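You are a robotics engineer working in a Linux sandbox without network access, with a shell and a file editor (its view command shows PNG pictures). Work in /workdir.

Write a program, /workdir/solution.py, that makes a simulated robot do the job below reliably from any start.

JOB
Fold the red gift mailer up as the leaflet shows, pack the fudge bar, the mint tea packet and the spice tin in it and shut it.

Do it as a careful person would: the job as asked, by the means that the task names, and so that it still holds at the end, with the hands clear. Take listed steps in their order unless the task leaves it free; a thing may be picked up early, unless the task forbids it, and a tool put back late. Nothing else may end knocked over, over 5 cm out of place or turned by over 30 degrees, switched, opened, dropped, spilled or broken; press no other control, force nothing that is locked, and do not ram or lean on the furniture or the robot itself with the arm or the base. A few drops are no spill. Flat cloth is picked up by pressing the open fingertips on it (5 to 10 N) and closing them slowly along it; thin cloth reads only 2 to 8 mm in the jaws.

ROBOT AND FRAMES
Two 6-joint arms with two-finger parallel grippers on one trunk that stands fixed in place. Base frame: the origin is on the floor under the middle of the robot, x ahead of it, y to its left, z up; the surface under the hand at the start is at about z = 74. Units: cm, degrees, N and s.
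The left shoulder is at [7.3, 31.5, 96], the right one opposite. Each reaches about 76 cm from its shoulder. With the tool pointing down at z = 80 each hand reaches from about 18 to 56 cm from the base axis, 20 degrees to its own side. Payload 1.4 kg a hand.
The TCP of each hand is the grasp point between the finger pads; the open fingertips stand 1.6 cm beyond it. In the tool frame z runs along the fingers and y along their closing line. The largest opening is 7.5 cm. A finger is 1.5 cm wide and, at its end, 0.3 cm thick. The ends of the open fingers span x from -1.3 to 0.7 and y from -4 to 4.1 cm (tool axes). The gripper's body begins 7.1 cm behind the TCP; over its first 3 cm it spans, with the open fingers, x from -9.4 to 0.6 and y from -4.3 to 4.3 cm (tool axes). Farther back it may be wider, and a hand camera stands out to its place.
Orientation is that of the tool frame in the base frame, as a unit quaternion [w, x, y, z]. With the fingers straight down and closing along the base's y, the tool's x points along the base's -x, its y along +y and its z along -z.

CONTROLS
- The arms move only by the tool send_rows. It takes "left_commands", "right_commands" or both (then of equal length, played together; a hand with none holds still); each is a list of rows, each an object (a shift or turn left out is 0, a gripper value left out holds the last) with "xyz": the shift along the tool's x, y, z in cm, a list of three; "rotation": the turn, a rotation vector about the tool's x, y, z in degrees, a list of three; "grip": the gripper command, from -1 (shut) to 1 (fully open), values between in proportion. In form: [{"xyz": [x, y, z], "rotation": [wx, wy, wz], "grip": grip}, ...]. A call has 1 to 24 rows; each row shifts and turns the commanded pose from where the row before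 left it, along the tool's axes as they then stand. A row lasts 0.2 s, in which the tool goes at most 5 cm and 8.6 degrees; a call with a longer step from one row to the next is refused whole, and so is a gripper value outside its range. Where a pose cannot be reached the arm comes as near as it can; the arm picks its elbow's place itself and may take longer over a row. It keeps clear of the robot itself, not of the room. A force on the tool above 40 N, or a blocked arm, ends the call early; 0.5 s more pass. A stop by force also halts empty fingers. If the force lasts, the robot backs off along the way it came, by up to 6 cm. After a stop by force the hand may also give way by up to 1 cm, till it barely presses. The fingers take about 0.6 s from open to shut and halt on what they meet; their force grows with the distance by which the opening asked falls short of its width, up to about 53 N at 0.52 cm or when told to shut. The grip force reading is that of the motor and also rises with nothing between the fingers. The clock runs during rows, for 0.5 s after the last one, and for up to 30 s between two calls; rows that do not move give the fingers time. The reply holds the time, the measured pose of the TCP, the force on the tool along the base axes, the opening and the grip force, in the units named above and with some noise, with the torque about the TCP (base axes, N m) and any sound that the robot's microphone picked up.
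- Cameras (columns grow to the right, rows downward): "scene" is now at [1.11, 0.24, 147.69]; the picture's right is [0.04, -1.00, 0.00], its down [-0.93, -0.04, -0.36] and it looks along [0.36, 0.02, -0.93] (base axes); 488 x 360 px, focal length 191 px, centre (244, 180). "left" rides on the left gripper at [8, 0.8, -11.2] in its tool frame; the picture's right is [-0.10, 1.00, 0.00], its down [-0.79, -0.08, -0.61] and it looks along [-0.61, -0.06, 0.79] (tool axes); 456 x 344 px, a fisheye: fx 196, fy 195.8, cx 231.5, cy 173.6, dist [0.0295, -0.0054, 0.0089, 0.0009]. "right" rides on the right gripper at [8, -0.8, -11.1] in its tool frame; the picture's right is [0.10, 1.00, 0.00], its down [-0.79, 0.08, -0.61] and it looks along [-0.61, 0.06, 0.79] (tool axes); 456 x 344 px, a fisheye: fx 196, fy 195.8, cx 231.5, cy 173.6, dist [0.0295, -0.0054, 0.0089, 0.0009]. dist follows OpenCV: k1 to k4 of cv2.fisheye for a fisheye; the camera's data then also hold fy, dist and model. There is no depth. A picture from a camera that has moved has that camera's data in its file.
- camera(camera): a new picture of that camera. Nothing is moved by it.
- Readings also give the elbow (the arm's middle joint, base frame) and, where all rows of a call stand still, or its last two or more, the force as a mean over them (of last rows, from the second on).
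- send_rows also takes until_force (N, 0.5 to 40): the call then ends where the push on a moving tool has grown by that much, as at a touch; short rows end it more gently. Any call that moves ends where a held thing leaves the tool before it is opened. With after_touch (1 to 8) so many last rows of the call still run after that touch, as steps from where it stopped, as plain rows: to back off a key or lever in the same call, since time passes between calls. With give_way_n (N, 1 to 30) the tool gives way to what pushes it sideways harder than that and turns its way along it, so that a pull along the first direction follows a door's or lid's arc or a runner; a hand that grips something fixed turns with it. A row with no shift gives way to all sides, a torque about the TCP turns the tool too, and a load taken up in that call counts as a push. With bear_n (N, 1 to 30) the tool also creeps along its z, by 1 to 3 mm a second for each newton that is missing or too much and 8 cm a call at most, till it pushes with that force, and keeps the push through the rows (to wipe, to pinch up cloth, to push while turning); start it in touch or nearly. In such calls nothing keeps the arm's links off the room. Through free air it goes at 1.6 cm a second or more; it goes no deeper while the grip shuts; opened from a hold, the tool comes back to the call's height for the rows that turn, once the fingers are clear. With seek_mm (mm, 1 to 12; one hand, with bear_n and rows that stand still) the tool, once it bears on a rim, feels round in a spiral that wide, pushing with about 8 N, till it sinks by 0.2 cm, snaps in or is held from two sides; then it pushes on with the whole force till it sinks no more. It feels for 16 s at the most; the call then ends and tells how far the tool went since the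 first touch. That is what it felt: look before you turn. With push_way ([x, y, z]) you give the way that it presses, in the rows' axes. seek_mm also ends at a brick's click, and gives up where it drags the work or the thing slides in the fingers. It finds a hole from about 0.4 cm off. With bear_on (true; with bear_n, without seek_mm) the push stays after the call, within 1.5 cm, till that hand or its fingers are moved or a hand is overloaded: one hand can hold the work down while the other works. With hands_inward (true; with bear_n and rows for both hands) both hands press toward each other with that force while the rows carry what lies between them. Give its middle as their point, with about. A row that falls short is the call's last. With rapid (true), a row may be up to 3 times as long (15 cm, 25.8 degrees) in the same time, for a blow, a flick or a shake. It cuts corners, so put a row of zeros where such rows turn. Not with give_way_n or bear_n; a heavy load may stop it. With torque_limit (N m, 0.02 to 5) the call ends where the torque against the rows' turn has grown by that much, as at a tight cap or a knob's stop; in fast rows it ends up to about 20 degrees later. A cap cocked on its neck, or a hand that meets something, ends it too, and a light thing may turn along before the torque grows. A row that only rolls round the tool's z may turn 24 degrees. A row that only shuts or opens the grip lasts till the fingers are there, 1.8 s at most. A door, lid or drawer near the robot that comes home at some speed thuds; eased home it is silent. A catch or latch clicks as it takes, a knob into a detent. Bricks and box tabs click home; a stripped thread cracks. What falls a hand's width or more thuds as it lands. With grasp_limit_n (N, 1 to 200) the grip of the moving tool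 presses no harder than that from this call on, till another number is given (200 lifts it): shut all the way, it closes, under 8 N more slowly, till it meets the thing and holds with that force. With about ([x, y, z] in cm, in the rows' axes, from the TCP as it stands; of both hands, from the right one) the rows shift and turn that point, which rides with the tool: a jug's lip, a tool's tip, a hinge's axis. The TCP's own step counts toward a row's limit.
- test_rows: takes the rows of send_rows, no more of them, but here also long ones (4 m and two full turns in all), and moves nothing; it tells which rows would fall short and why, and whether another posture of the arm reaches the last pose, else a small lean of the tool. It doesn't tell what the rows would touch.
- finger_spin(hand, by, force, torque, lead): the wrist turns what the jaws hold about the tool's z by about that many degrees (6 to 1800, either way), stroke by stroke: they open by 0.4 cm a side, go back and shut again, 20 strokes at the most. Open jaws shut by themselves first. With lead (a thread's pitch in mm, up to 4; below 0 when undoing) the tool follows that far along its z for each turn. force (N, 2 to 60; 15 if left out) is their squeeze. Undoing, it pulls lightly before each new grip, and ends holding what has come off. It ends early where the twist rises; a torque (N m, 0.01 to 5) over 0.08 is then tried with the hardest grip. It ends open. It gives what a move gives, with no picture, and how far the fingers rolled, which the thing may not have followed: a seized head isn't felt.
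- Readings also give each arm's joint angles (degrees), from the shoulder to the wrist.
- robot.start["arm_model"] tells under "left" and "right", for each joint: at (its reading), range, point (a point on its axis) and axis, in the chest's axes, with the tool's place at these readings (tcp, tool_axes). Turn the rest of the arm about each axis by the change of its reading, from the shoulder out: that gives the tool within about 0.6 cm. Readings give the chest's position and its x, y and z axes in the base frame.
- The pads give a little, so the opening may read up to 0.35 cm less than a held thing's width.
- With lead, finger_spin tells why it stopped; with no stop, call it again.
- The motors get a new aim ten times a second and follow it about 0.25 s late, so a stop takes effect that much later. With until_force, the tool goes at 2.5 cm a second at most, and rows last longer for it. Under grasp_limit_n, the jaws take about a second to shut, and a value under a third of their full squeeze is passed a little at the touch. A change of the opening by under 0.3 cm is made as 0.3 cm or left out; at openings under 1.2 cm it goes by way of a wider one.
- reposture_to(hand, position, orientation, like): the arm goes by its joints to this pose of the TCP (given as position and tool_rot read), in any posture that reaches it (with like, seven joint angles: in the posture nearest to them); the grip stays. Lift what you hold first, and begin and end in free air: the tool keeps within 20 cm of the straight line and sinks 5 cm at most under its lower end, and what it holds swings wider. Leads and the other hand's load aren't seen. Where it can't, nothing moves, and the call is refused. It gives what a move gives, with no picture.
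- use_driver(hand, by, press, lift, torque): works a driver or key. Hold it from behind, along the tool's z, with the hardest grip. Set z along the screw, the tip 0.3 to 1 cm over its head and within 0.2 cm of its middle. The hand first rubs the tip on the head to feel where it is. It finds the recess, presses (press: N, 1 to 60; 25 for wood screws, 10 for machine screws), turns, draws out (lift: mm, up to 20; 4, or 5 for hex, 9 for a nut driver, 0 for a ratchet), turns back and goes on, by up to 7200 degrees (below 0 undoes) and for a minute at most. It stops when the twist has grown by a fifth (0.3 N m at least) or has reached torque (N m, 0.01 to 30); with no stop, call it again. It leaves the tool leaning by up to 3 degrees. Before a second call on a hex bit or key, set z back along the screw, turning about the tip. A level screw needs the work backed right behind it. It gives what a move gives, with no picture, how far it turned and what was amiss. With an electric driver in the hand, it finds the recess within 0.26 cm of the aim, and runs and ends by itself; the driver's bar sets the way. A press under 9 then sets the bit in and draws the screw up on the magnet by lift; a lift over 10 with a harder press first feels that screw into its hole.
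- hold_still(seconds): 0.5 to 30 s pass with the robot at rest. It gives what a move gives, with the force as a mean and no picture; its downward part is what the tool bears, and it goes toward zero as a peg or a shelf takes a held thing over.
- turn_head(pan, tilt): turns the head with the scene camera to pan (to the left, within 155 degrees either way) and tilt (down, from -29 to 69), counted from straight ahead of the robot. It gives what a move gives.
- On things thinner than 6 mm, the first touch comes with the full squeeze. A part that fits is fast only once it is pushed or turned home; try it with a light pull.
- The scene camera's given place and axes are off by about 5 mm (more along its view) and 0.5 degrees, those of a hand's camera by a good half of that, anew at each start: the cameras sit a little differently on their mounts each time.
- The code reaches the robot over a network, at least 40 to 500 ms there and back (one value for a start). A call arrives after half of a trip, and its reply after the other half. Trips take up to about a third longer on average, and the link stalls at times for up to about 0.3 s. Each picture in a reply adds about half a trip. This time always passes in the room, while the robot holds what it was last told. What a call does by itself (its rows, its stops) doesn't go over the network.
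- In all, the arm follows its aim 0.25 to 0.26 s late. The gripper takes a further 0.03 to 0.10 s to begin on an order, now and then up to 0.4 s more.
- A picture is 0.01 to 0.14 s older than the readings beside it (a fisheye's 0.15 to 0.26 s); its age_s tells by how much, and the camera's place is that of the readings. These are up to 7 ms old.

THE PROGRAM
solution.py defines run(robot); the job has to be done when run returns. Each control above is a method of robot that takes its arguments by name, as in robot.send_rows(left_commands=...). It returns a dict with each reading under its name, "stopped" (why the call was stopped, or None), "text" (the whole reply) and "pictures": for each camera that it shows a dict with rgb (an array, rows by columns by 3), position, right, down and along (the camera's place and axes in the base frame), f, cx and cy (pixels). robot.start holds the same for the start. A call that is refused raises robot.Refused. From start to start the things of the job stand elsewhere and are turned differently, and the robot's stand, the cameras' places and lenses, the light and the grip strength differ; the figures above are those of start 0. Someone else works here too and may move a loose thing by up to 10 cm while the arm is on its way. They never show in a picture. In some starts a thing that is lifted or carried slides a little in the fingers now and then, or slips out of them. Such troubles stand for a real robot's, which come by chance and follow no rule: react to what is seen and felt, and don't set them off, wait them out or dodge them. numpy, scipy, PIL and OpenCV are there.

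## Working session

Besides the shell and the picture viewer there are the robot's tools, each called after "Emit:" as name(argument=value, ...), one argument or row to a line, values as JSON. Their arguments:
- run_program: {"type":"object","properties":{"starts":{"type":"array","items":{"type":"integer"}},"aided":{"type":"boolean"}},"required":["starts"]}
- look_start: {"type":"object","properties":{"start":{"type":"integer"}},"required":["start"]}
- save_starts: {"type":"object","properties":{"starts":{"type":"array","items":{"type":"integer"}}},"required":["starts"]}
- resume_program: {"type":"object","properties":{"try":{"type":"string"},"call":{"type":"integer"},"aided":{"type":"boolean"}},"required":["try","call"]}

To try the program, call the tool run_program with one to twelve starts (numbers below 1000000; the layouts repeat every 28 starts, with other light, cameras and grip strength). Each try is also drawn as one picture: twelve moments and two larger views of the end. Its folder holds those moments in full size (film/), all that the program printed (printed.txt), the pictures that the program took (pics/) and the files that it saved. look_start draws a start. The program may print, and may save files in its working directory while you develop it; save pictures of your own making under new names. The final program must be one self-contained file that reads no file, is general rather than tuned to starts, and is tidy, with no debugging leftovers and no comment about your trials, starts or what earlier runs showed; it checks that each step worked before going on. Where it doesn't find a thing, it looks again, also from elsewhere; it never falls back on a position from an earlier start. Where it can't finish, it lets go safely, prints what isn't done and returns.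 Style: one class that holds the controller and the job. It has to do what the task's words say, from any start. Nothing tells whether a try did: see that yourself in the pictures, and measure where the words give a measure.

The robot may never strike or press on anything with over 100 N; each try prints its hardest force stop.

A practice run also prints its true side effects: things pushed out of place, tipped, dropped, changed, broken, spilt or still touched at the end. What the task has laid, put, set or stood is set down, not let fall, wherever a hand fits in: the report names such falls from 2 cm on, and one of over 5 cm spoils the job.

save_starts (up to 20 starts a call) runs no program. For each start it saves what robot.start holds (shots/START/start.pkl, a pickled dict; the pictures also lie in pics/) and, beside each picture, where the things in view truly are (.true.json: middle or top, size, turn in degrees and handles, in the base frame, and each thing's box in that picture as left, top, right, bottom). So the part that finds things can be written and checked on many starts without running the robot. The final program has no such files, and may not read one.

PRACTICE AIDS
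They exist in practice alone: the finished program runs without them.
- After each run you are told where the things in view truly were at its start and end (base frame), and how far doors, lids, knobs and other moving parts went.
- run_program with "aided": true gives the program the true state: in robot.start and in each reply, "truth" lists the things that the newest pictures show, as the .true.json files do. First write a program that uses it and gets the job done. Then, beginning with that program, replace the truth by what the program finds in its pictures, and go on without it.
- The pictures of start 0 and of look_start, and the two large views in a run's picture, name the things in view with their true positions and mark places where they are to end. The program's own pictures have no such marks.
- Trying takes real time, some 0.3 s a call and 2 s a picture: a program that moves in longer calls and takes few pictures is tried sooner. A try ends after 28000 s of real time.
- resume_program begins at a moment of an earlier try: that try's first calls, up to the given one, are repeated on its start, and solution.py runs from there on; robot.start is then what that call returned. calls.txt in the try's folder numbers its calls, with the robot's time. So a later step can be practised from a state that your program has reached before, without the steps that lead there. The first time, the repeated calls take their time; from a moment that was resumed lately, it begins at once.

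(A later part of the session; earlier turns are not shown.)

```bash
cd /workdir; cat src/50_pack.py
```

```text
    # ---------------------------------------------------------------- handling the treats

    def locate(self, name):
        """Looks for a treat on the table from the head, then from each hand."""
        for pan in (0, 35, -35):
            self.reading = self.robot.turn_head(pan=pan, tilt=60)
            place = self.find_treat(self.shoot('scene'), name)
            if place is not None:
                break
        if pan:
            self.reading = self.robot.turn_head(pan=0, tilt=60)
        for hand, x, y in [(hand, x, y) for hand in HANDS for x, y in ((46, 48), (44, 32), (28, 36))]:
            if place is None:
                self.travel(hand, dict(at=(x, y, 18), rot=aim(-70, 5, -15)), frame=self.square())
                place = self.find_treat(self.steady_shot(hand), name, self.point(hand), 12)
                self.park(hand)
        if place is None:
            raise Trouble(f'the {name} is nowhere to be seen')
        self.treats[name] = place

    def steady_shot(self, hand):
        self.set_grip(hand, None)
        return self.shoot(hand)

    def homeward(self, hand, place):
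        """Distance and azimuth from a place to an arm's base."""
        way = complex(*(self.arms[hand]['points'][0, :2] - place[:2]))
        return abs(way), np.degrees(np.angle(way))

    def grip_stop(self, place, grasp, height=0.):
        """The stop of the fingertips for a treat at (x, y, yaw)."""
        _, flip, skew, lean = grasp
        return dict(at=np.array([*place[:2], TABLE + height]), rot=leaning(place[2] + flip + skew, lean))

    def can_grasp(self, place, grasp):
        return all(self.can_reach(grasp[0], **self.grip_stop(place, grasp, height)) for height in (0, 9))

    def choose_grasp(self, name, square):
        """The best grasp (hand, flip, skew, lean) of a treat; square ones alone will do for packing it."""
        place, options = self.treats[name], []
        round_one = name == 'spice tin'
        for hand in HANDS:
            distance, home = self.homeward(hand, place)
            for flip in np.arange(0, 360, 15 if round_one else 180):
                for skew in (0,) if round_one else (0, -8, 8) if square else (0, -8, 8, -16, 16):
                    aside = abs((place[2] + flip + skew - home + 180) % 360 - 180)
                    for lean in (28, 24, 32) if square else (28, 36, 15, 5, -8, -20, -32):
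                        cost = .15 * abs(skew) + .05 * abs(lean - 28) + .02 * aside + .1 * distance
                        options += [(cost, (hand, flip, skew, lean))] * bool(aside < 115 and distance < 66)
        return next((grasp for _, grasp in sorted(options) if self.can_grasp(place, grasp)), None)

    def pick(self, name, grasp):
        """Takes a treat gently, after a close look at it. Tells whether the hand has it."""
        hand = grasp[0]
        self.reach(hand, self.grip_stop(self.treats[name], grasp, 9), offset=NOSE, grip=1)
        for height in (6, 3):
            self.move(hand, self.grip_stop(self.treats[name], grasp, height), offset=NOSE)
            before, place = self.treats[name], self.find_treat(self.steady_shot(hand), name, self.treats[name])
            self.log(f'{name} {np.round(before, 1)} seen {place if place is None else np.round(place, 1)} {self.score:.2f} {grasp[2:]}')
            if place is None or np.linalg.norm(place[:2] - before[:2]) > 3:
                return self.retreat(hand)
            self.treats[name] = np.r_[place[:2], before[2] + (place[2] - before[2] + 90) % 180 - 90]
        place = self.treats[name]
        self.move(hand, self.grip_stop(place, grasp, 2.6), dict(self.grip_stop(place, grasp), pace=.6), dict(push=-2.5 * UP, rows=2),
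                  offset=NOSE)
        touch = self.point(hand, NOSE)[2] - TABLE
        if touch < 1.2:
            self.move(hand, dict(self.grip_stop(place, grasp, touch + .35), rows=2), offset=NOSE)
            self.set_grip(hand, -1, grasp_limit_n=4)
            self.wait(1)
            self.log(f"gripped {self.reading[hand + '_gripper_width']} {self.reading[hand + '_finger_force']} {touch:.1f}", hand, NOSE)
            if self.holds(hand, name):
                return True
        return self.retreat(hand)

    def holds(self, hand, name):
        return -.7 < self.reading[hand + '_gripper_width'] - 2 * TREATS[name][1] < 1.2

    def retreat(self, hand, height=10.):
        """Opens a hand, lifts it straight up and parks it."""
        self.set_grip(hand, 1, grasp_limit_n=200)
        self.move(hand, dict(at=[*self.point(hand, NOSE)[:2], TABLE + height]), offset=NOSE)
        self.park(hand)

    def carry(self, hand, name, *stops):
        """Moves a treat, and tells whether the hand still has it."""
        try:
            self.move(hand, *stops, offset=NOSE, pace=2, carrying=True)
        except Trouble as trouble:
            self.log(str(trouble))
            return False
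        return self.holds(hand, name)

    def shift_treat(self, name, grasp, room):
        """Sets a treat down where there is room, lengthwise toward the shoulder."""
        hand, flip, skew, _ = grasp
        others = [place[:2] for other, place in self.treats.items() if other != name]
        spots = [np.array([x, -SIDE[hand] * y]) for x in np.arange(max(self.edge[0] + 8, 36), 55) for y in range(30, 49)]
        spots.sort(key=lambda spot: .05 * np.linalg.norm(spot - self.treats[name][:2]) + max(8 - room(spot), 0)
                   + sum(2 * max(12 - np.linalg.norm(spot - other), 0) for other in others))
        places = [np.r_[spot, self.homeward(hand, spot)[1] - flip - skew] for spot in spots]
        place = next(place for place in places if self.can_grasp(place, grasp))
        if self.pick(name, grasp):
            if self.carry(hand, name, self.grip_stop(self.treats[name], grasp, 3.5), self.grip_stop(place, grasp, 3.5)):
                self.carry(hand, name, dict(self.grip_stop(place, grasp, .4), pace=.6), dict(push=-1.5 * UP, rows=2))
            self.log('set', hand, NOSE)
            self.retreat(hand, 7)

    def rake(self, name):
        """Draws a far treat toward a shoulder, with the shut fingers over its far edge."""
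        place = self.treats[name]
        hand = min(HANDS, key=lambda hand: self.homeward(hand, place))
        distance, home = self.homeward(hand, place)
        depth = min(TREATS[name] / (np.abs(heading(home - place[2])[:2]) + 1e-6))

        def stop(beyond, height):
            return dict(at=np.array([*place[:2], TABLE + height]) - (depth + beyond) * heading(home), rot=rot)

        for beyond, lean, side in [(beyond, lean, side) for beyond in (3, 2, 1, 0) for lean in (40, 50, 60) for side in (1, -1)]:
            rot = about(heading(home + 90), lean) @ aim(home + 90 * side * SIDE[hand])
            body = stop(beyond, 0)['at'] + np.vstack(self.hand_hulls(0)) @ rot.T
            if self.from_leaflet(body).min() > 1 and all(self.can_reach(hand, **stop(beyond, height)) for height in (1, 5)):
                self.reach(hand, stop(beyond - 6, 10), offset=NOSE, grip=-1)
                self.move(hand, stop(beyond, 4), dict(stop(beyond, .7), pace=.6), dict(stop(51 - distance, .7), pace=1), offset=NOSE)
                self.log(f'raked {beyond} {lean}', hand, NOSE)
                self.move(hand, stop(53 - distance, 3), stop(53 - distance, 11), offset=NOSE)
                return self.park(hand)
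        raise Trouble(f'the {name} is out of reach')

    def clear_table(self, goal):
        """Moves the treats that would be in the way to the table's sides."""
        poses = [(complex(*self.x[:2]), self.x[5])] + [push[5:] for push in self.plan_pushes(goal)]
        taken = np.concatenate([place + np.exp(1j * yaw) * self.outline() for place, yaw in poses]
                               + [goal[0] - 1j * np.array([35 - 16j, 35 + 2j, 22 + 24j, -22 + 24j, -35 + 2j, -35 - 16j])])
        taken = cv2.convexHull(np.column_stack([taken.real, taken.imag]).astype(np.float32))
        for name in TREATS:
            self.locate(name)
        for name in sorted(TREATS, key=lambda name: self.treats[name][0]):
            self.stage(name, lambda at: -cv2.pointPolygonTest(taken, (float(at[0]), float(at[1])), True))

    def stage(self, name, room):
        """Makes sure that a treat lies where there is room and where a square grasp gets it. Gives that grasp."""
        for _ in range(6):
            self.locate(name)
            grasp = self.choose_grasp(name, True)
            if grasp and room(self.treats[name]) > 5:
                return grasp
            grasp = grasp or self.choose_grasp(name, False)
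            if grasp:
                self.shift_treat(name, grasp, room)
            else:
                self.rake(name)
        raise Trouble(f'the {name} cannot be moved aside')

    def pack(self, name):
        """Lays a treat in the box."""
        def stop(x, y, z):
            origin, axes = self.ground()
            return dict(at=origin + axes @ [x, y, z], rot=leaning(np.degrees(self.x[5]) - 90, grasp[3]))

        grasp = self.stage(name, lambda at: np.abs(at[1] - self.x[1]) - 17)
        if not self.pick(name, grasp):
            return
        hand, (x, level) = grasp[0], PACKED_AT[name]
        beside = 22 * np.sign(self.x[1] - self.treats[name][1])
        if not self.carry(hand, name, self.grip_stop(self.treats[name], grasp, 3.5), stop(beside, -1, 3.5)):
            return self.retreat(hand)
        self.look()
        if self.carry(hand, name, stop(beside, -1, 9.8), stop(x, -1, 9.8), stop(x, -.5, 8.6), dict(stop(x, .5, level + 2.8), pace=1)):
            self.carry(hand, name, dict(stop(x, .5, level + .3), pace=.6), dict(push=-1.5 * UP, rows=2))
        self.log('laid', hand, NOSE)
        self.set_grip(hand, (2 * TREATS[name][1] + .9) / 3.75 - 1, grasp_limit_n=200)
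        x, y, z = (self.point(hand, NOSE) - self.ground()[0]) @ self.ground()[1]
        self.move(hand, stop(x, y, max(z, level + 2.5)), stop(x, min(y, -1), 10), stop(beside, -2, 11), offset=NOSE, pace=1.5)
        self.park(hand)
        view = self.look()
        place = self.find_treat(view, name)
        if abs(x) < 9 if place is None else self.in_box(view, place):
            del self.treats[name]
```

```bash
cd /workdir; cat src/10_arm.py src/30_start.py src/60_shut.py
```

```text
    # ---------------------------------------------------------------- arms

    def chain(self, hand, q):
        """Tool position and axes, and the joints' points and axes, at joint angles q."""
        arm = self.arms[hand]
        rot, shift, points, axes = np.eye(3), np.zeros(3), np.empty((6, 3)), np.empty((6, 3))
        for i in range(6):
            points[i], axes[i] = rot @ arm['points'][i] + shift, rot @ arm['axes'][i]
            rot = rot @ turn(arm['axes'][i] * (q[i] - arm['at'][i]))
            shift = points[i] - rot @ arm['points'][i]
        return rot @ arm['tcp'] + shift, rot @ arm['tool'], points, axes

    def solve(self, hand, position, rot, q):
        """Joint angles near q for a tool pose, and how far they miss it."""
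        limits = self.arms[hand]['limits']
        for _ in range(40):
            p, r, points, axes = self.chain(hand, q)
            miss = np.r_[position - p, 20 * turn_of(rot @ r.T)]
            if np.abs(miss).max() < 3e-3:
                break
            jac = np.hstack([cross(axes, p - points), 20 * axes])
            step = np.linalg.solve(jac @ jac.T + .5 * np.eye(6), jac @ miss)
            q = np.clip(q + step * min(1, .4 / np.abs(step).max()), limits[:, 0] + .01, limits[:, 1] - .01)
        return q, np.abs(miss).max()

    def note(self, reply):
        self.reading = reply
        self.clicks += str(reply.get('heard')).count('click')

    def read_pose(self, hand):
        w, x, y, z = self.reading[hand + '_tool_rot']
        return np.array(self.reading[hand + '_position'], float), Rotation.from_quat([x, y, z, w]).as_matrix()

    def read_joints(self, hand):
        return self.solve(hand, *self.read_pose(hand), np.radians(self.reading[hand + '_joint angles'])[JOINTS])[0]

    def weight(self, hand, q):
        """The torque of the arm's own weight on its joints."""
        p, rot, points, axes = self.chain(hand, q)
        masses = [(points[1:3].mean(0), 14, 1), (points[2:4].mean(0), 10, 2), (points[3:5].mean(0), 4, 3),
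                  (p + rot @ [-3, 0, -12], 10, 5)]
        return sum((np.arange(6) <= last) * cross(axes, at - points)[:, 2] * -weight for at, weight, last in masses)

    def compliance(self, hand, q, offset):
        """How many cm a tool point yields to each newton on it."""
        p, rot, points, axes = self.chain(hand, q)
        levers = cross(axes, p + rot @ offset - points)
        return levers.T * (1 / STIFFNESS + GIVE) @ levers

    def bend(self, hand, q):
        """What backlash and the arm's own weight add to the joint angles that the motors read."""
        return GIVE * (self.weight(hand, q) - [0, 780, 440, 37, 0, 0]) - BACKLASH * self.last_way[hand]

    def joint_error(self, hand, q):
        return self.x[OFFSET[hand]] + self.drift[hand] + self.bend(hand, q)

    def joints(self, hand):
        q = self.read_joints(hand)
        return q + self.joint_error(hand, q)

    def point(self, hand, offset=TIP):
        """Where a point of the tool truly is."""
        p, rot = self.chain(hand, self.joints(hand))[:2]
        return p + rot @ offset

    def settle(self, hand):
        """Takes the place where the hand is as the start of its next move."""
        self.commanded[hand] = self.read_pose(hand)
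        self.goal[hand] = self.joints(hand)
        self.force[hand] = np.zeros(3)

    def anchor(self, hand):
        """After a move that was cut short, makes sure again of the pose that the robot's rows start from."""
        self.unsettled.discard(hand)
        p, rot = self.commanded[hand]
        x, y, z, w = Rotation.from_matrix(rot).as_quat()
        try:
            self.reading = self.robot.reposture_to(hand=hand, position=p.tolist(), orientation=[w, x, y, z],
                                                   like=list(self.reading[hand + '_joint angles']))
        except self.robot.Refused:
            self.unsettled.add(hand)

    def route(self, hand, stops, offset=TIP, pace=2.5, grip=None):
        """Rows (joints, grip, force, offset) that lead a tool point straight through stops in the base frame.

        A stop may give: at (the point's place), rot, grip, push (force on the surroundings), pace (cm a row), rows,
        and pad (a new offset on a finger pad, which the jaws then open or close to).
        """
        q, force, rows = self.goal[hand], self.force[hand], []
        p, rot = self.chain(hand, q)[:2]
        p = p + rot @ offset
        for stop in stops:
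            p1, rot1, offset1 = np.asarray(stop.get('at', p), float), stop.get('rot', rot), stop.get('pad', offset)
            force1, swing = np.asarray(stop.get('push', (0, 0, 0)), float), turn_of(rot.T @ rot1)
            length = max(np.linalg.norm(p1 - p) / stop.get('pace', pace), np.degrees(np.linalg.norm(swing)) / 5,
                         abs(offset1[1] - offset[1]) / .3)
            count = max(stop.get('rows', 1), int(np.ceil(length + np.linalg.norm(force1 - force) / 5 - .05)))
            for t in np.arange(1, count + 1) / count:
                r, point = rot @ turn(swing * t), offset + (offset1 - offset) * t
                q, miss = self.solve(hand, p + (p1 - p) * t - r @ point, r, q)
                if miss > .5:
                    raise Trouble(f'the {hand} hand cannot reach {np.round(p1).tolist()}')
                jaws = min(abs(point[1]) / 1.875 - 1, 1) if 'pad' in stop else stop.get('grip', grip)
                rows.append((q, jaws, force + (force1 - force) * t, point))
            p, rot, force, offset = p1, rot1, force1, offset1
        return rows

    def command(self, hand, q, force, offset):
        """The pose to ask for, so that the arm stands at q and exerts a force despite its errors and softness."""
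        self.last_way[hand] = np.clip(self.last_way[hand] + (q - self.goal[hand]) / np.radians(.15), -1, 1)
        self.goal[hand], self.force[hand] = q, force
        p, rot, points, axes = self.chain(hand, q)
        torque = cross(axes, p + rot @ offset - points) @ force
        friction = FRICTION + LOAD_FRICTION * np.abs(self.weight(hand, q) - torque) / STIFFNESS
        q = q - self.joint_error(hand, q) + SAG + friction * self.last_way[hand] + torque * (1 / STIFFNESS + GIVE)
        limits = self.arms[hand]['limits']
        return self.chain(hand, np.clip(q, limits[:, 0] + .01, limits[:, 1] - .01))[:2]

    def play(self, routes, **options):
        """Runs routes of one or both hands in step."""
        targets = []
        for i in range(max(len(rows) for rows in routes.values())):
            rows = {hand: rows[min(i, len(rows) - 1)] for hand, rows in routes.items()}
            targets.append({hand: (*self.command(hand, q, force, offset), grip) for hand, (q, grip, force, offset) in rows.items()})
        self.send(targets, **options)

    def send(self, targets, carrying=False, **options):
        """Commands poses and grips in turn. Card that slips from between the fingers doesn't end the move."""
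        while targets:
            commands, reached = {hand + '_commands': [] for hand in targets[0]}, [0]
            while len(reached) <= 24 and reached[-1] < len(targets):
                target = targets[reached[-1]]
                steps = {hand: (self.commanded[hand][1].T @ (p - self.commanded[hand][0]), turn_of(self.commanded[hand][1].T @ rot))
                         for hand, (p, rot, _) in target.items()}
                parts = 1 + int(max(max(np.linalg.norm(shift) / 4.9, np.degrees(np.linalg.norm(swing)) / 8.4)
                                    for shift, swing in steps.values()))
                for hand, (shift, swing) in steps.items():
                    row = {'xyz': (shift / parts).tolist(), 'rotation': np.degrees(swing / parts).tolist()}
                    if target[hand][2] is not None:
                        row['grip'] = float(np.clip(target[hand][2], -1, 1))
                    commands[hand + '_commands'].append(row)
                    p, rot = self.commanded[hand]
                    self.commanded[hand] = p + rot @ shift / parts, rot @ turn(swing / parts)
                reached.append(reached[-1] + (parts == 1))
            self.note(self.robot.send_rows(**commands, **options))
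            short = next((f'{key}: {note}' for key, note in self.reading.items() if 'out of reach' in key), '')
            stopped = self.reading['stopped'] or short
            self.clearance = min(self.clearance + .7 * ('body' in short), 3)
            row = re.search(r'row (\d+)', stopped)
            row = min(int(row[1]), len(reached) - 1) if row else len(reached) - 1
            if stopped:
                self.unsettled.update(HANDS)
            if 'left the tool' in stopped and not carrying:
                self.commanded.update({hand: self.read_pose(hand) for hand in HANDS})
                targets = targets[min(reached[row], len(targets) - 1):]
            elif self.reading['stopped'] or short and row < len(reached) - 1:
                for hand in HANDS:
                    self.settle(hand)
                raise Trouble(stopped)
            else:
                targets = targets[reached[-1]:]

    def move(self, hand, *stops, offset=TIP, pace=2.5, grip=None, **options):
        """Moves one hand. If the other one pins the mailer, it takes up most of the sideways push."""
        routes, other = {hand: self.route(hand, stops, offset, pace, grip)}, OTHER[hand]
        if other in self.pinned:
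            press, point = self.pinned[other]
            routes[other] = [(self.goal[other], None, press - np.clip(.7 * row[2], -4, 4) * [1, 1, 0], point)
                             for row in routes[hand]]
        self.play(routes, **options)

    def set_grip(self, hand, grip, **options):
        self.send([{hand: (*self.commanded[hand], grip)}], **options)

    def posture(self, hand, at, rot, offset=TIP):
        """Joint angles for a tool pose with the elbow up, or None."""
        p = np.asarray(at, float) - rot @ offset
        wrist = p + rot @ [-4.4, 0, -17] - self.arms[hand]['points'][0]
        for roll in (0, 1.3, -1.3):
            q, miss = self.solve(hand, p, rot, np.array([np.arctan2(wrist[1], wrist[0]), .5, 1.4, .9, 1.57, roll]))
            if miss < .05 and q[2] > .55:
                return q
        return None

    def can_reach(self, hand, at, rot):
        """Whether the fingertips get to a place with room in the joints and clear of the robot's chest."""
        q = self.posture(hand, at, rot, NOSE)
        if q is None or np.abs(self.arms[hand]['limits'] - q[:, None]).min() < .06:
            return False
        p, rot, points, _ = self.chain(hand, q)
        parts = [(p + filled(hull) @ rot.T, 2.5) for hull in self.hand_hulls(7.5)] + [(points[3:], 6.5)]
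        return all(np.linalg.norm(np.maximum(np.abs(part - CHEST[0]) - CHEST[1], 0), axis=1).min() > gap + self.clearance
                   for part, gap in parts)

    def swing(self, hand, goals, grip=None):
        """Rows that take the arm by its joints through postures, in free air."""
        if hand in self.unsettled:
            self.anchor(hand)
        q, rows = self.goal[hand], []
        for goal in goals:
            poses = [self.chain(hand, q + (goal - q) * t)[:2] for t in np.linspace(0, 1, 6)]
            length = max(max(np.linalg.norm(b[0] - a[0]) / 3.8, np.degrees(np.linalg.norm(turn_of(a[1].T @ b[1]))) / 7)
                         for a, b in zip(poses, poses[1:]))
            count = int(5 * length) + 1
            rows += [(q + (goal - q) * t, grip, np.zeros(3), TIP) for t in np.arange(1, count + 1) / count]
            q = goal
        return rows

    def hand_hulls(self, width):
        """Corner points of the convex parts of a hand in its tool frame."""
        w = width / 2
        finger = np.array([(.8, 0, 1.6), (-.9, 0, 1.6), (.8, .35, 1.6), (-.9, .35, 1.6), (1, .9, -1.3), (-3.4, .9, -1.3),
                           (1.2, 2.4, -5), (1.2, 2.4, -7.2), (1.2, 0, -7.2), (-9.4, 0, -7.2), (-9.4, 2.4, -7.2)]) + [0, w, 0]
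        blocks = [((-9.4, 1.2), (-4.3, 4.3), (-10.1, -6.4)), ((-7.6, -1.2), (-3.2, 3.2), (-22, -10)),
                  ((-1.2, 10.3), (-2.4, 2.4), (-15, -10.5))]
        return [finger, finger * [1, -1, 1]] + [np.array([(x, y, z) for x in xs for y in ys for z in zs], float)
                                                for xs, ys, zs in blocks]

    # ---------------------------------------------------------------- moves in the mailer's frame

    def ground(self):
        """The mailer's frame as it would lie flat on the table."""
        return np.array([*self.x[:2], TABLE]), turn(self.x[5] * UP)

    def placed(self, hand, stop, frame=None):
        """A stop written for the right hand in the mailer's frame, as one for this hand in the base frame."""
        origin, axes = frame or self.ground()
        axes, stop = axes * [SIDE[hand], 1, 1], dict(stop)
        if 'at' in stop:
            stop['at'] = origin + axes @ np.asarray(stop['at'], float)
        if 'rot' in stop:
            stop['rot'] = axes @ stop['rot'] * [1, SIDE[hand], 1]
        if 'push' in stop:
            stop['push'] = axes @ np.asarray(stop['push'], float)
        if 'pad' in stop:
            stop['pad'] = np.asarray(stop['pad']) * [1, SIDE[hand], 1]
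        return stop

    def work(self, hand, *stops, offset=TIP, pace=2.5, grip=None, **options):
        offset = np.asarray(offset) * [1, SIDE[hand], 1]
        self.move(hand, *[self.placed(hand, stop) for stop in stops], offset=offset, pace=pace, grip=grip, **options)

    def local(self, hand, offset=TIP):
        """Where a tool point is in the mailer's frame, mirrored for the left hand."""
        origin, axes = self.ground()
        return (self.point(hand, np.asarray(offset) * [1, SIDE[hand], 1]) - origin) @ axes * [SIDE[hand], 1, 1]

    def reach(self, hand, *stops, offset=TIP, grip=None, **options):
        """Takes a hand by its joints through stops in the base frame."""
        goals = [self.posture(hand, stop['at'], stop['rot'], offset) for stop in stops]
        if any(goal is None for goal in goals):
            raise Trouble(f"the {hand} hand cannot reach {np.round(stops[-1]['at']).tolist()}")
        self.play({hand: self.swing(hand, goals, grip)}, **options)

    def travel(self, hand, *stops, offset=TIP, grip=None, frame=None, **options):
        self.reach(hand, *[self.placed(hand, stop, frame) for stop in stops], offset=np.asarray(offset) * [1, SIDE[hand], 1],
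                   grip=grip, **options)

    def square(self, x=0., y=0.):
        """The frame of a mailer that lies at (x, y) with its lid away from the robot."""
        return np.array([x, y, TABLE]), about(UP, -90)

    def park(self, *hands):
        routes = {}
        for hand in hands:
            stop = self.placed(hand, dict(at=(44, 29, 17), rot=aim(-90, 10, -10)), self.square())
            if np.linalg.norm(self.point(hand) - stop['at']) > 2:
                routes[hand] = self.swing(hand, [self.posture(hand, stop['at'], stop['rot'])], 1)
        if routes:
            self.play(routes)

    # ---------------------------------------------------------------- finding the blank

    def find_blank(self):
        """Finds the flat blank from the head, wherever it lies and however it is turned."""
        view = self.shoot('scene')
        self.x[:2] = 42, 0
        self.x = self.search(view, range(0, 360, 4))
        self.doubt(3)
        result = self.fit([view])
        if result['share'] < .5:
            raise Trouble('the blank is not in sight')
        self.accept([view], result)
        return view

    def calibrate(self):
        """Learns the errors of the arms and the cameras from pictures of the flat blank, which must lie still."""
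        self.park(*HANDS)
        self.reading = self.robot.turn_head(pan=0, tilt=60)
        self.find_blank()
        origin, axes = self.frame()
        middle = origin + axes @ [0, 5, 0]
        frame = self.square(np.clip(middle[0] - 4, 35, 38), np.clip(middle[1], -4, 4))
        views = []
        for hand in HANDS:
            for at, rot in (((8, 6, 10), aim(0, 40, -20)), ((2, 2, 12), aim(0, 15)), ((3, 8, 10), aim(-90, 0, -15)),
                            ((9, 4, 8), aim(-60, 10, 5)), ((8, 4, 9), aim(-150, 25))):
                self.travel(hand, dict(at=at, rot=rot), frame=frame)
                views.append(self.steady_shot(hand))
            self.park(hand)
        views.append(self.find_blank())
        result = self.fit(views, (14, 12, 10, 8, 6, 5, 4, 3, 3, 2, 2, 1.5, 1.5, 1.5), fingers=True)
        self.log(f"calibrated {result['share']:.2f}")
        if result['share'] > .7 and np.abs(self.frame()[0] - origin).max() < 1 and np.abs(self.frame()[1] - axes).max() < .05:
            self.accept(views, result)
            self.survey(views[-1])
            self.blank_place = self.work_place()

    # ---------------------------------------------------------------- wings, flap and lid

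    def fold_wing(self, hand, target=172):
        """Sweeps a wing round, flat on the lid, since it springs back. The lid gives way forward, then backward."""
        def stop(angle, force=1.3):
            lid = np.interp(angle, (0, 25, 90, 170), (rest + 4, forward, forward, min(rest, -26) - 11)) if force else rest
            at, axes = bent('wing', (np.interp(angle, (100, 150), (12.4, 12.9)), 19, -.6), back=self.angle('back'), lid=lid, wing=angle)
            return dict(at=at, rot=about(UP, np.interp(angle, (20, 140), (-5, -44))) @ aim(-120, 68), push=force * axes[:, 2], pace=1)

        self.take_front(OTHER[hand])
        start, rest = self.angle(hand + ' wing'), self.angle('lid')
        forward = min(rest + 14, max(rest + 6, -8))
        first, stops = stop(start - 28, 0), [stop(angle) for angle in np.linspace(start, target, 12)]
        self.travel(hand, dict(first, at=first['at'] + [7, 0, 0]), grip=-1)
        self.work(hand, dict(first, pace=1.5), *stops[:8])
        self.log('half', hand)
        if self.lag(hand) < 1.8:
            self.work(hand, *stops[8:])
            self.urge(hand, stops[-1], TIP, 3, .5)
            self.log('over', hand)
            self.wait(5)
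            self.work(hand, *[dict(stop(angle, 0), pace=2) for angle in np.linspace(target - 20, 75, 4)])
        self.work(hand, dict(at=self.local(hand) + [12, -2, 2]))
        self.expect(15, hand, wing=98)
        self.expect(8, lid=-24)
        self.look()

    def lid_point(self, lean, flap, reach, depth=CARD / 2):
        """A point on the flap (reach above 0) or on the lid, by its distance from their crease, and that panel's axes.

        lean is the lid's angle forward from upright.
        """
        back = self.angle('back')
        return bent('flap' if reach > 0 else 'lid', (3.5, 23.91 + reach, depth), back=back, lid=lean + 90 - back, flap=flap)

    def lid_lean(self):
        return self.angle('back') + self.angle('lid') - 90

    def bend_flap(self, hand, lean=-55., flap=125.):
        """Grips the tuck flap and turns it forward while the lid gives way backward."""
        def stop(lean, flap, reach=3., force=0.):
            normal = self.lid_point(lean, 0, -1)[1]
            return dict(at=self.lid_point(lean, flap, reach)[0], rot=aim(0, 50, min(-lean - flap, -5)), pace=1,
                        push=-force * (normal[:, 2] + .5 * normal[:, 1]))

        self.take_front(OTHER[hand])
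        start = self.lid_lean(), self.angle('flap')
        first = stop(*start)
        self.travel(hand, dict(first, at=first['at'] + [17, 0, 2]), grip=.3)
        self.work(hand, dict(first, at=first['at'] + [6, 0, 1.5], pace=2), first)
        self.set_grip(hand, -1, grasp_limit_n=30)
        self.log(f"flap held {self.reading[hand + '_gripper_width']}", hand)
        self.work(hand, *[stop(*angles, 3, min(i, 3)) for i, angles in enumerate(np.linspace(start, (lean, flap), 9))])
        self.log('bent', hand)
        self.wait(5)
        rest = .62 * (lean + 7), .62 * (flap - 7)
        self.work(hand, *[stop(*angles) for angles in np.linspace((lean, flap), rest, 4)[1:]])
        self.set_grip(hand, 0)
        self.work(hand, dict(at=stop(*rest, 5)['at'] + [15, 0, 0], pace=2))
        self.expect(10, lid=rest[0] + 3, flap=rest[1])
        self.look()

    def straddle(self, lean, flap, tilt, slack, reach, force=0.):
        """The front fingertip on the flap and the other finger behind the lid, with the tool tilted forward."""
        rot = aim(0, 48, -tilt)
        front = self.lid_point(lean, flap, reach, 0)[0]
        crease = self.lid_point(lean, flap, 0, 0)[0]
        depth = max(0, (crease - front) @ heading(90 + tilt)[[2, 0, 1]])
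        width = (front - crease) @ rot[:, 1] + depth * np.tan(np.radians(max(lean - tilt, 0))) + slack
        return dict(at=front, rot=rot, pad=np.array([.4, np.clip(width, .3, 7.5) / 2, 1.5]), push=-force * UP, pace=.7)

    def catch_flap(self, hand):
        """Presses the flap down with one finger, then closes the other on the lid: the two make a wedge in the jaws."""
        lean, flap = self.lid_lean(), self.angle('flap')
        first, low = self.straddle(lean, flap - 20, 0, 3, 5.5), max(.6 * lean, -15)
        self.travel(hand, dict(first, at=first['at'] + [13, 0, 1]), offset=first['pad'], grip=first['pad'][1] / 1.875 - 1)
        last = self.straddle(low + 2, 122, -5, 3, 4.4, 3.5)
        self.work(hand, dict(first, pace=1.5), self.straddle(.7 * lean, flap + 2, -3, 3, 5.2, 1),
                  self.straddle(low, 100, -4, 3, 4.9, 2.5), last, offset=first['pad'])
        self.check(hand, last['pad'], 1.5)
        self.work(hand, self.wedge(-3), offset=last['pad'])
        self.log(f"w {self.reading[hand + '_gripper_width']}", hand, WEDGE)
        self.check(hand, WEDGE, 1.7)

    def wedge(self, lean):
        return dict(self.straddle(lean, 123, max(lean - 33, -8), 0, 3.9, 3.5), pad=WEDGE)

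    def shut_lid(self, hand):
        """Leads the wedge down until the flap is behind the front wall, then lets go of it and pushes the lid on."""
        for lean in (10, 20, 30, 40, 48, 56, 65):
            stop = self.wedge(lean)
            self.work(hand, stop, offset=WEDGE)
            self.log(f"w {self.reading[hand + '_gripper_width']}", hand, WEDGE)
            if self.local(hand, WEDGE)[2] > stop['at'][2] + 1.8:
                self.expect(12, lid=30, flap=85)
                raise Trouble('the lid does not follow')
        wide = np.array([.4, -3.5, 1.5])
        self.work(hand, dict(rot=aim(0, 48, -3), pad=wide, push=(0, 0, -2.5), rows=8), offset=WEDGE * [1, -1, 1])
        self.work(hand, *[dict(at=self.lid_point(lean, 100, -4.2, 0)[0], push=(0, 0, -2.5), pace=.6) for lean in (72, 81, 90)],
                  dict(push=(0, 0, -6), rows=4), offset=wide)
        self.log('pushed', hand, wide)
        self.work(hand, dict(at=self.local(hand, wide) + [0, 0, .5]), dict(at=(4, -1, 13), pace=1), offset=wide)

    def press_lid(self, hand):
        """Presses the lid home near its front edge."""
        last = dict(at=np.array([0, -3.4, 7.4]), push=-4 * UP, pace=.6)
        self.travel(hand, dict(at=(0, -3, 14), rot=aim(0, 35)), offset=NOSE, grip=-1)
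        self.work(hand, dict(at=(0, -3.2, 10.5), pace=1.5), last, offset=NOSE)
        self.log('touched', hand, NOSE)
        self.urge(hand, last, NOSE, 18, 3)
        self.log(f'pressed {np.linalg.norm(self.force[hand]):.0f}', hand, NOSE)
        self.wait(3)
        self.work(hand, dict(at=self.local(hand, NOSE) + [0, 0, .5]), dict(at=(3, -3, 13), pace=1), offset=NOSE)
        self.travel(hand, dict(at=(17, -4, 12), rot=aim(0, 45)), grip=1)
        self.expect(7, lid=87, flap=92)
        self.look(1)
```

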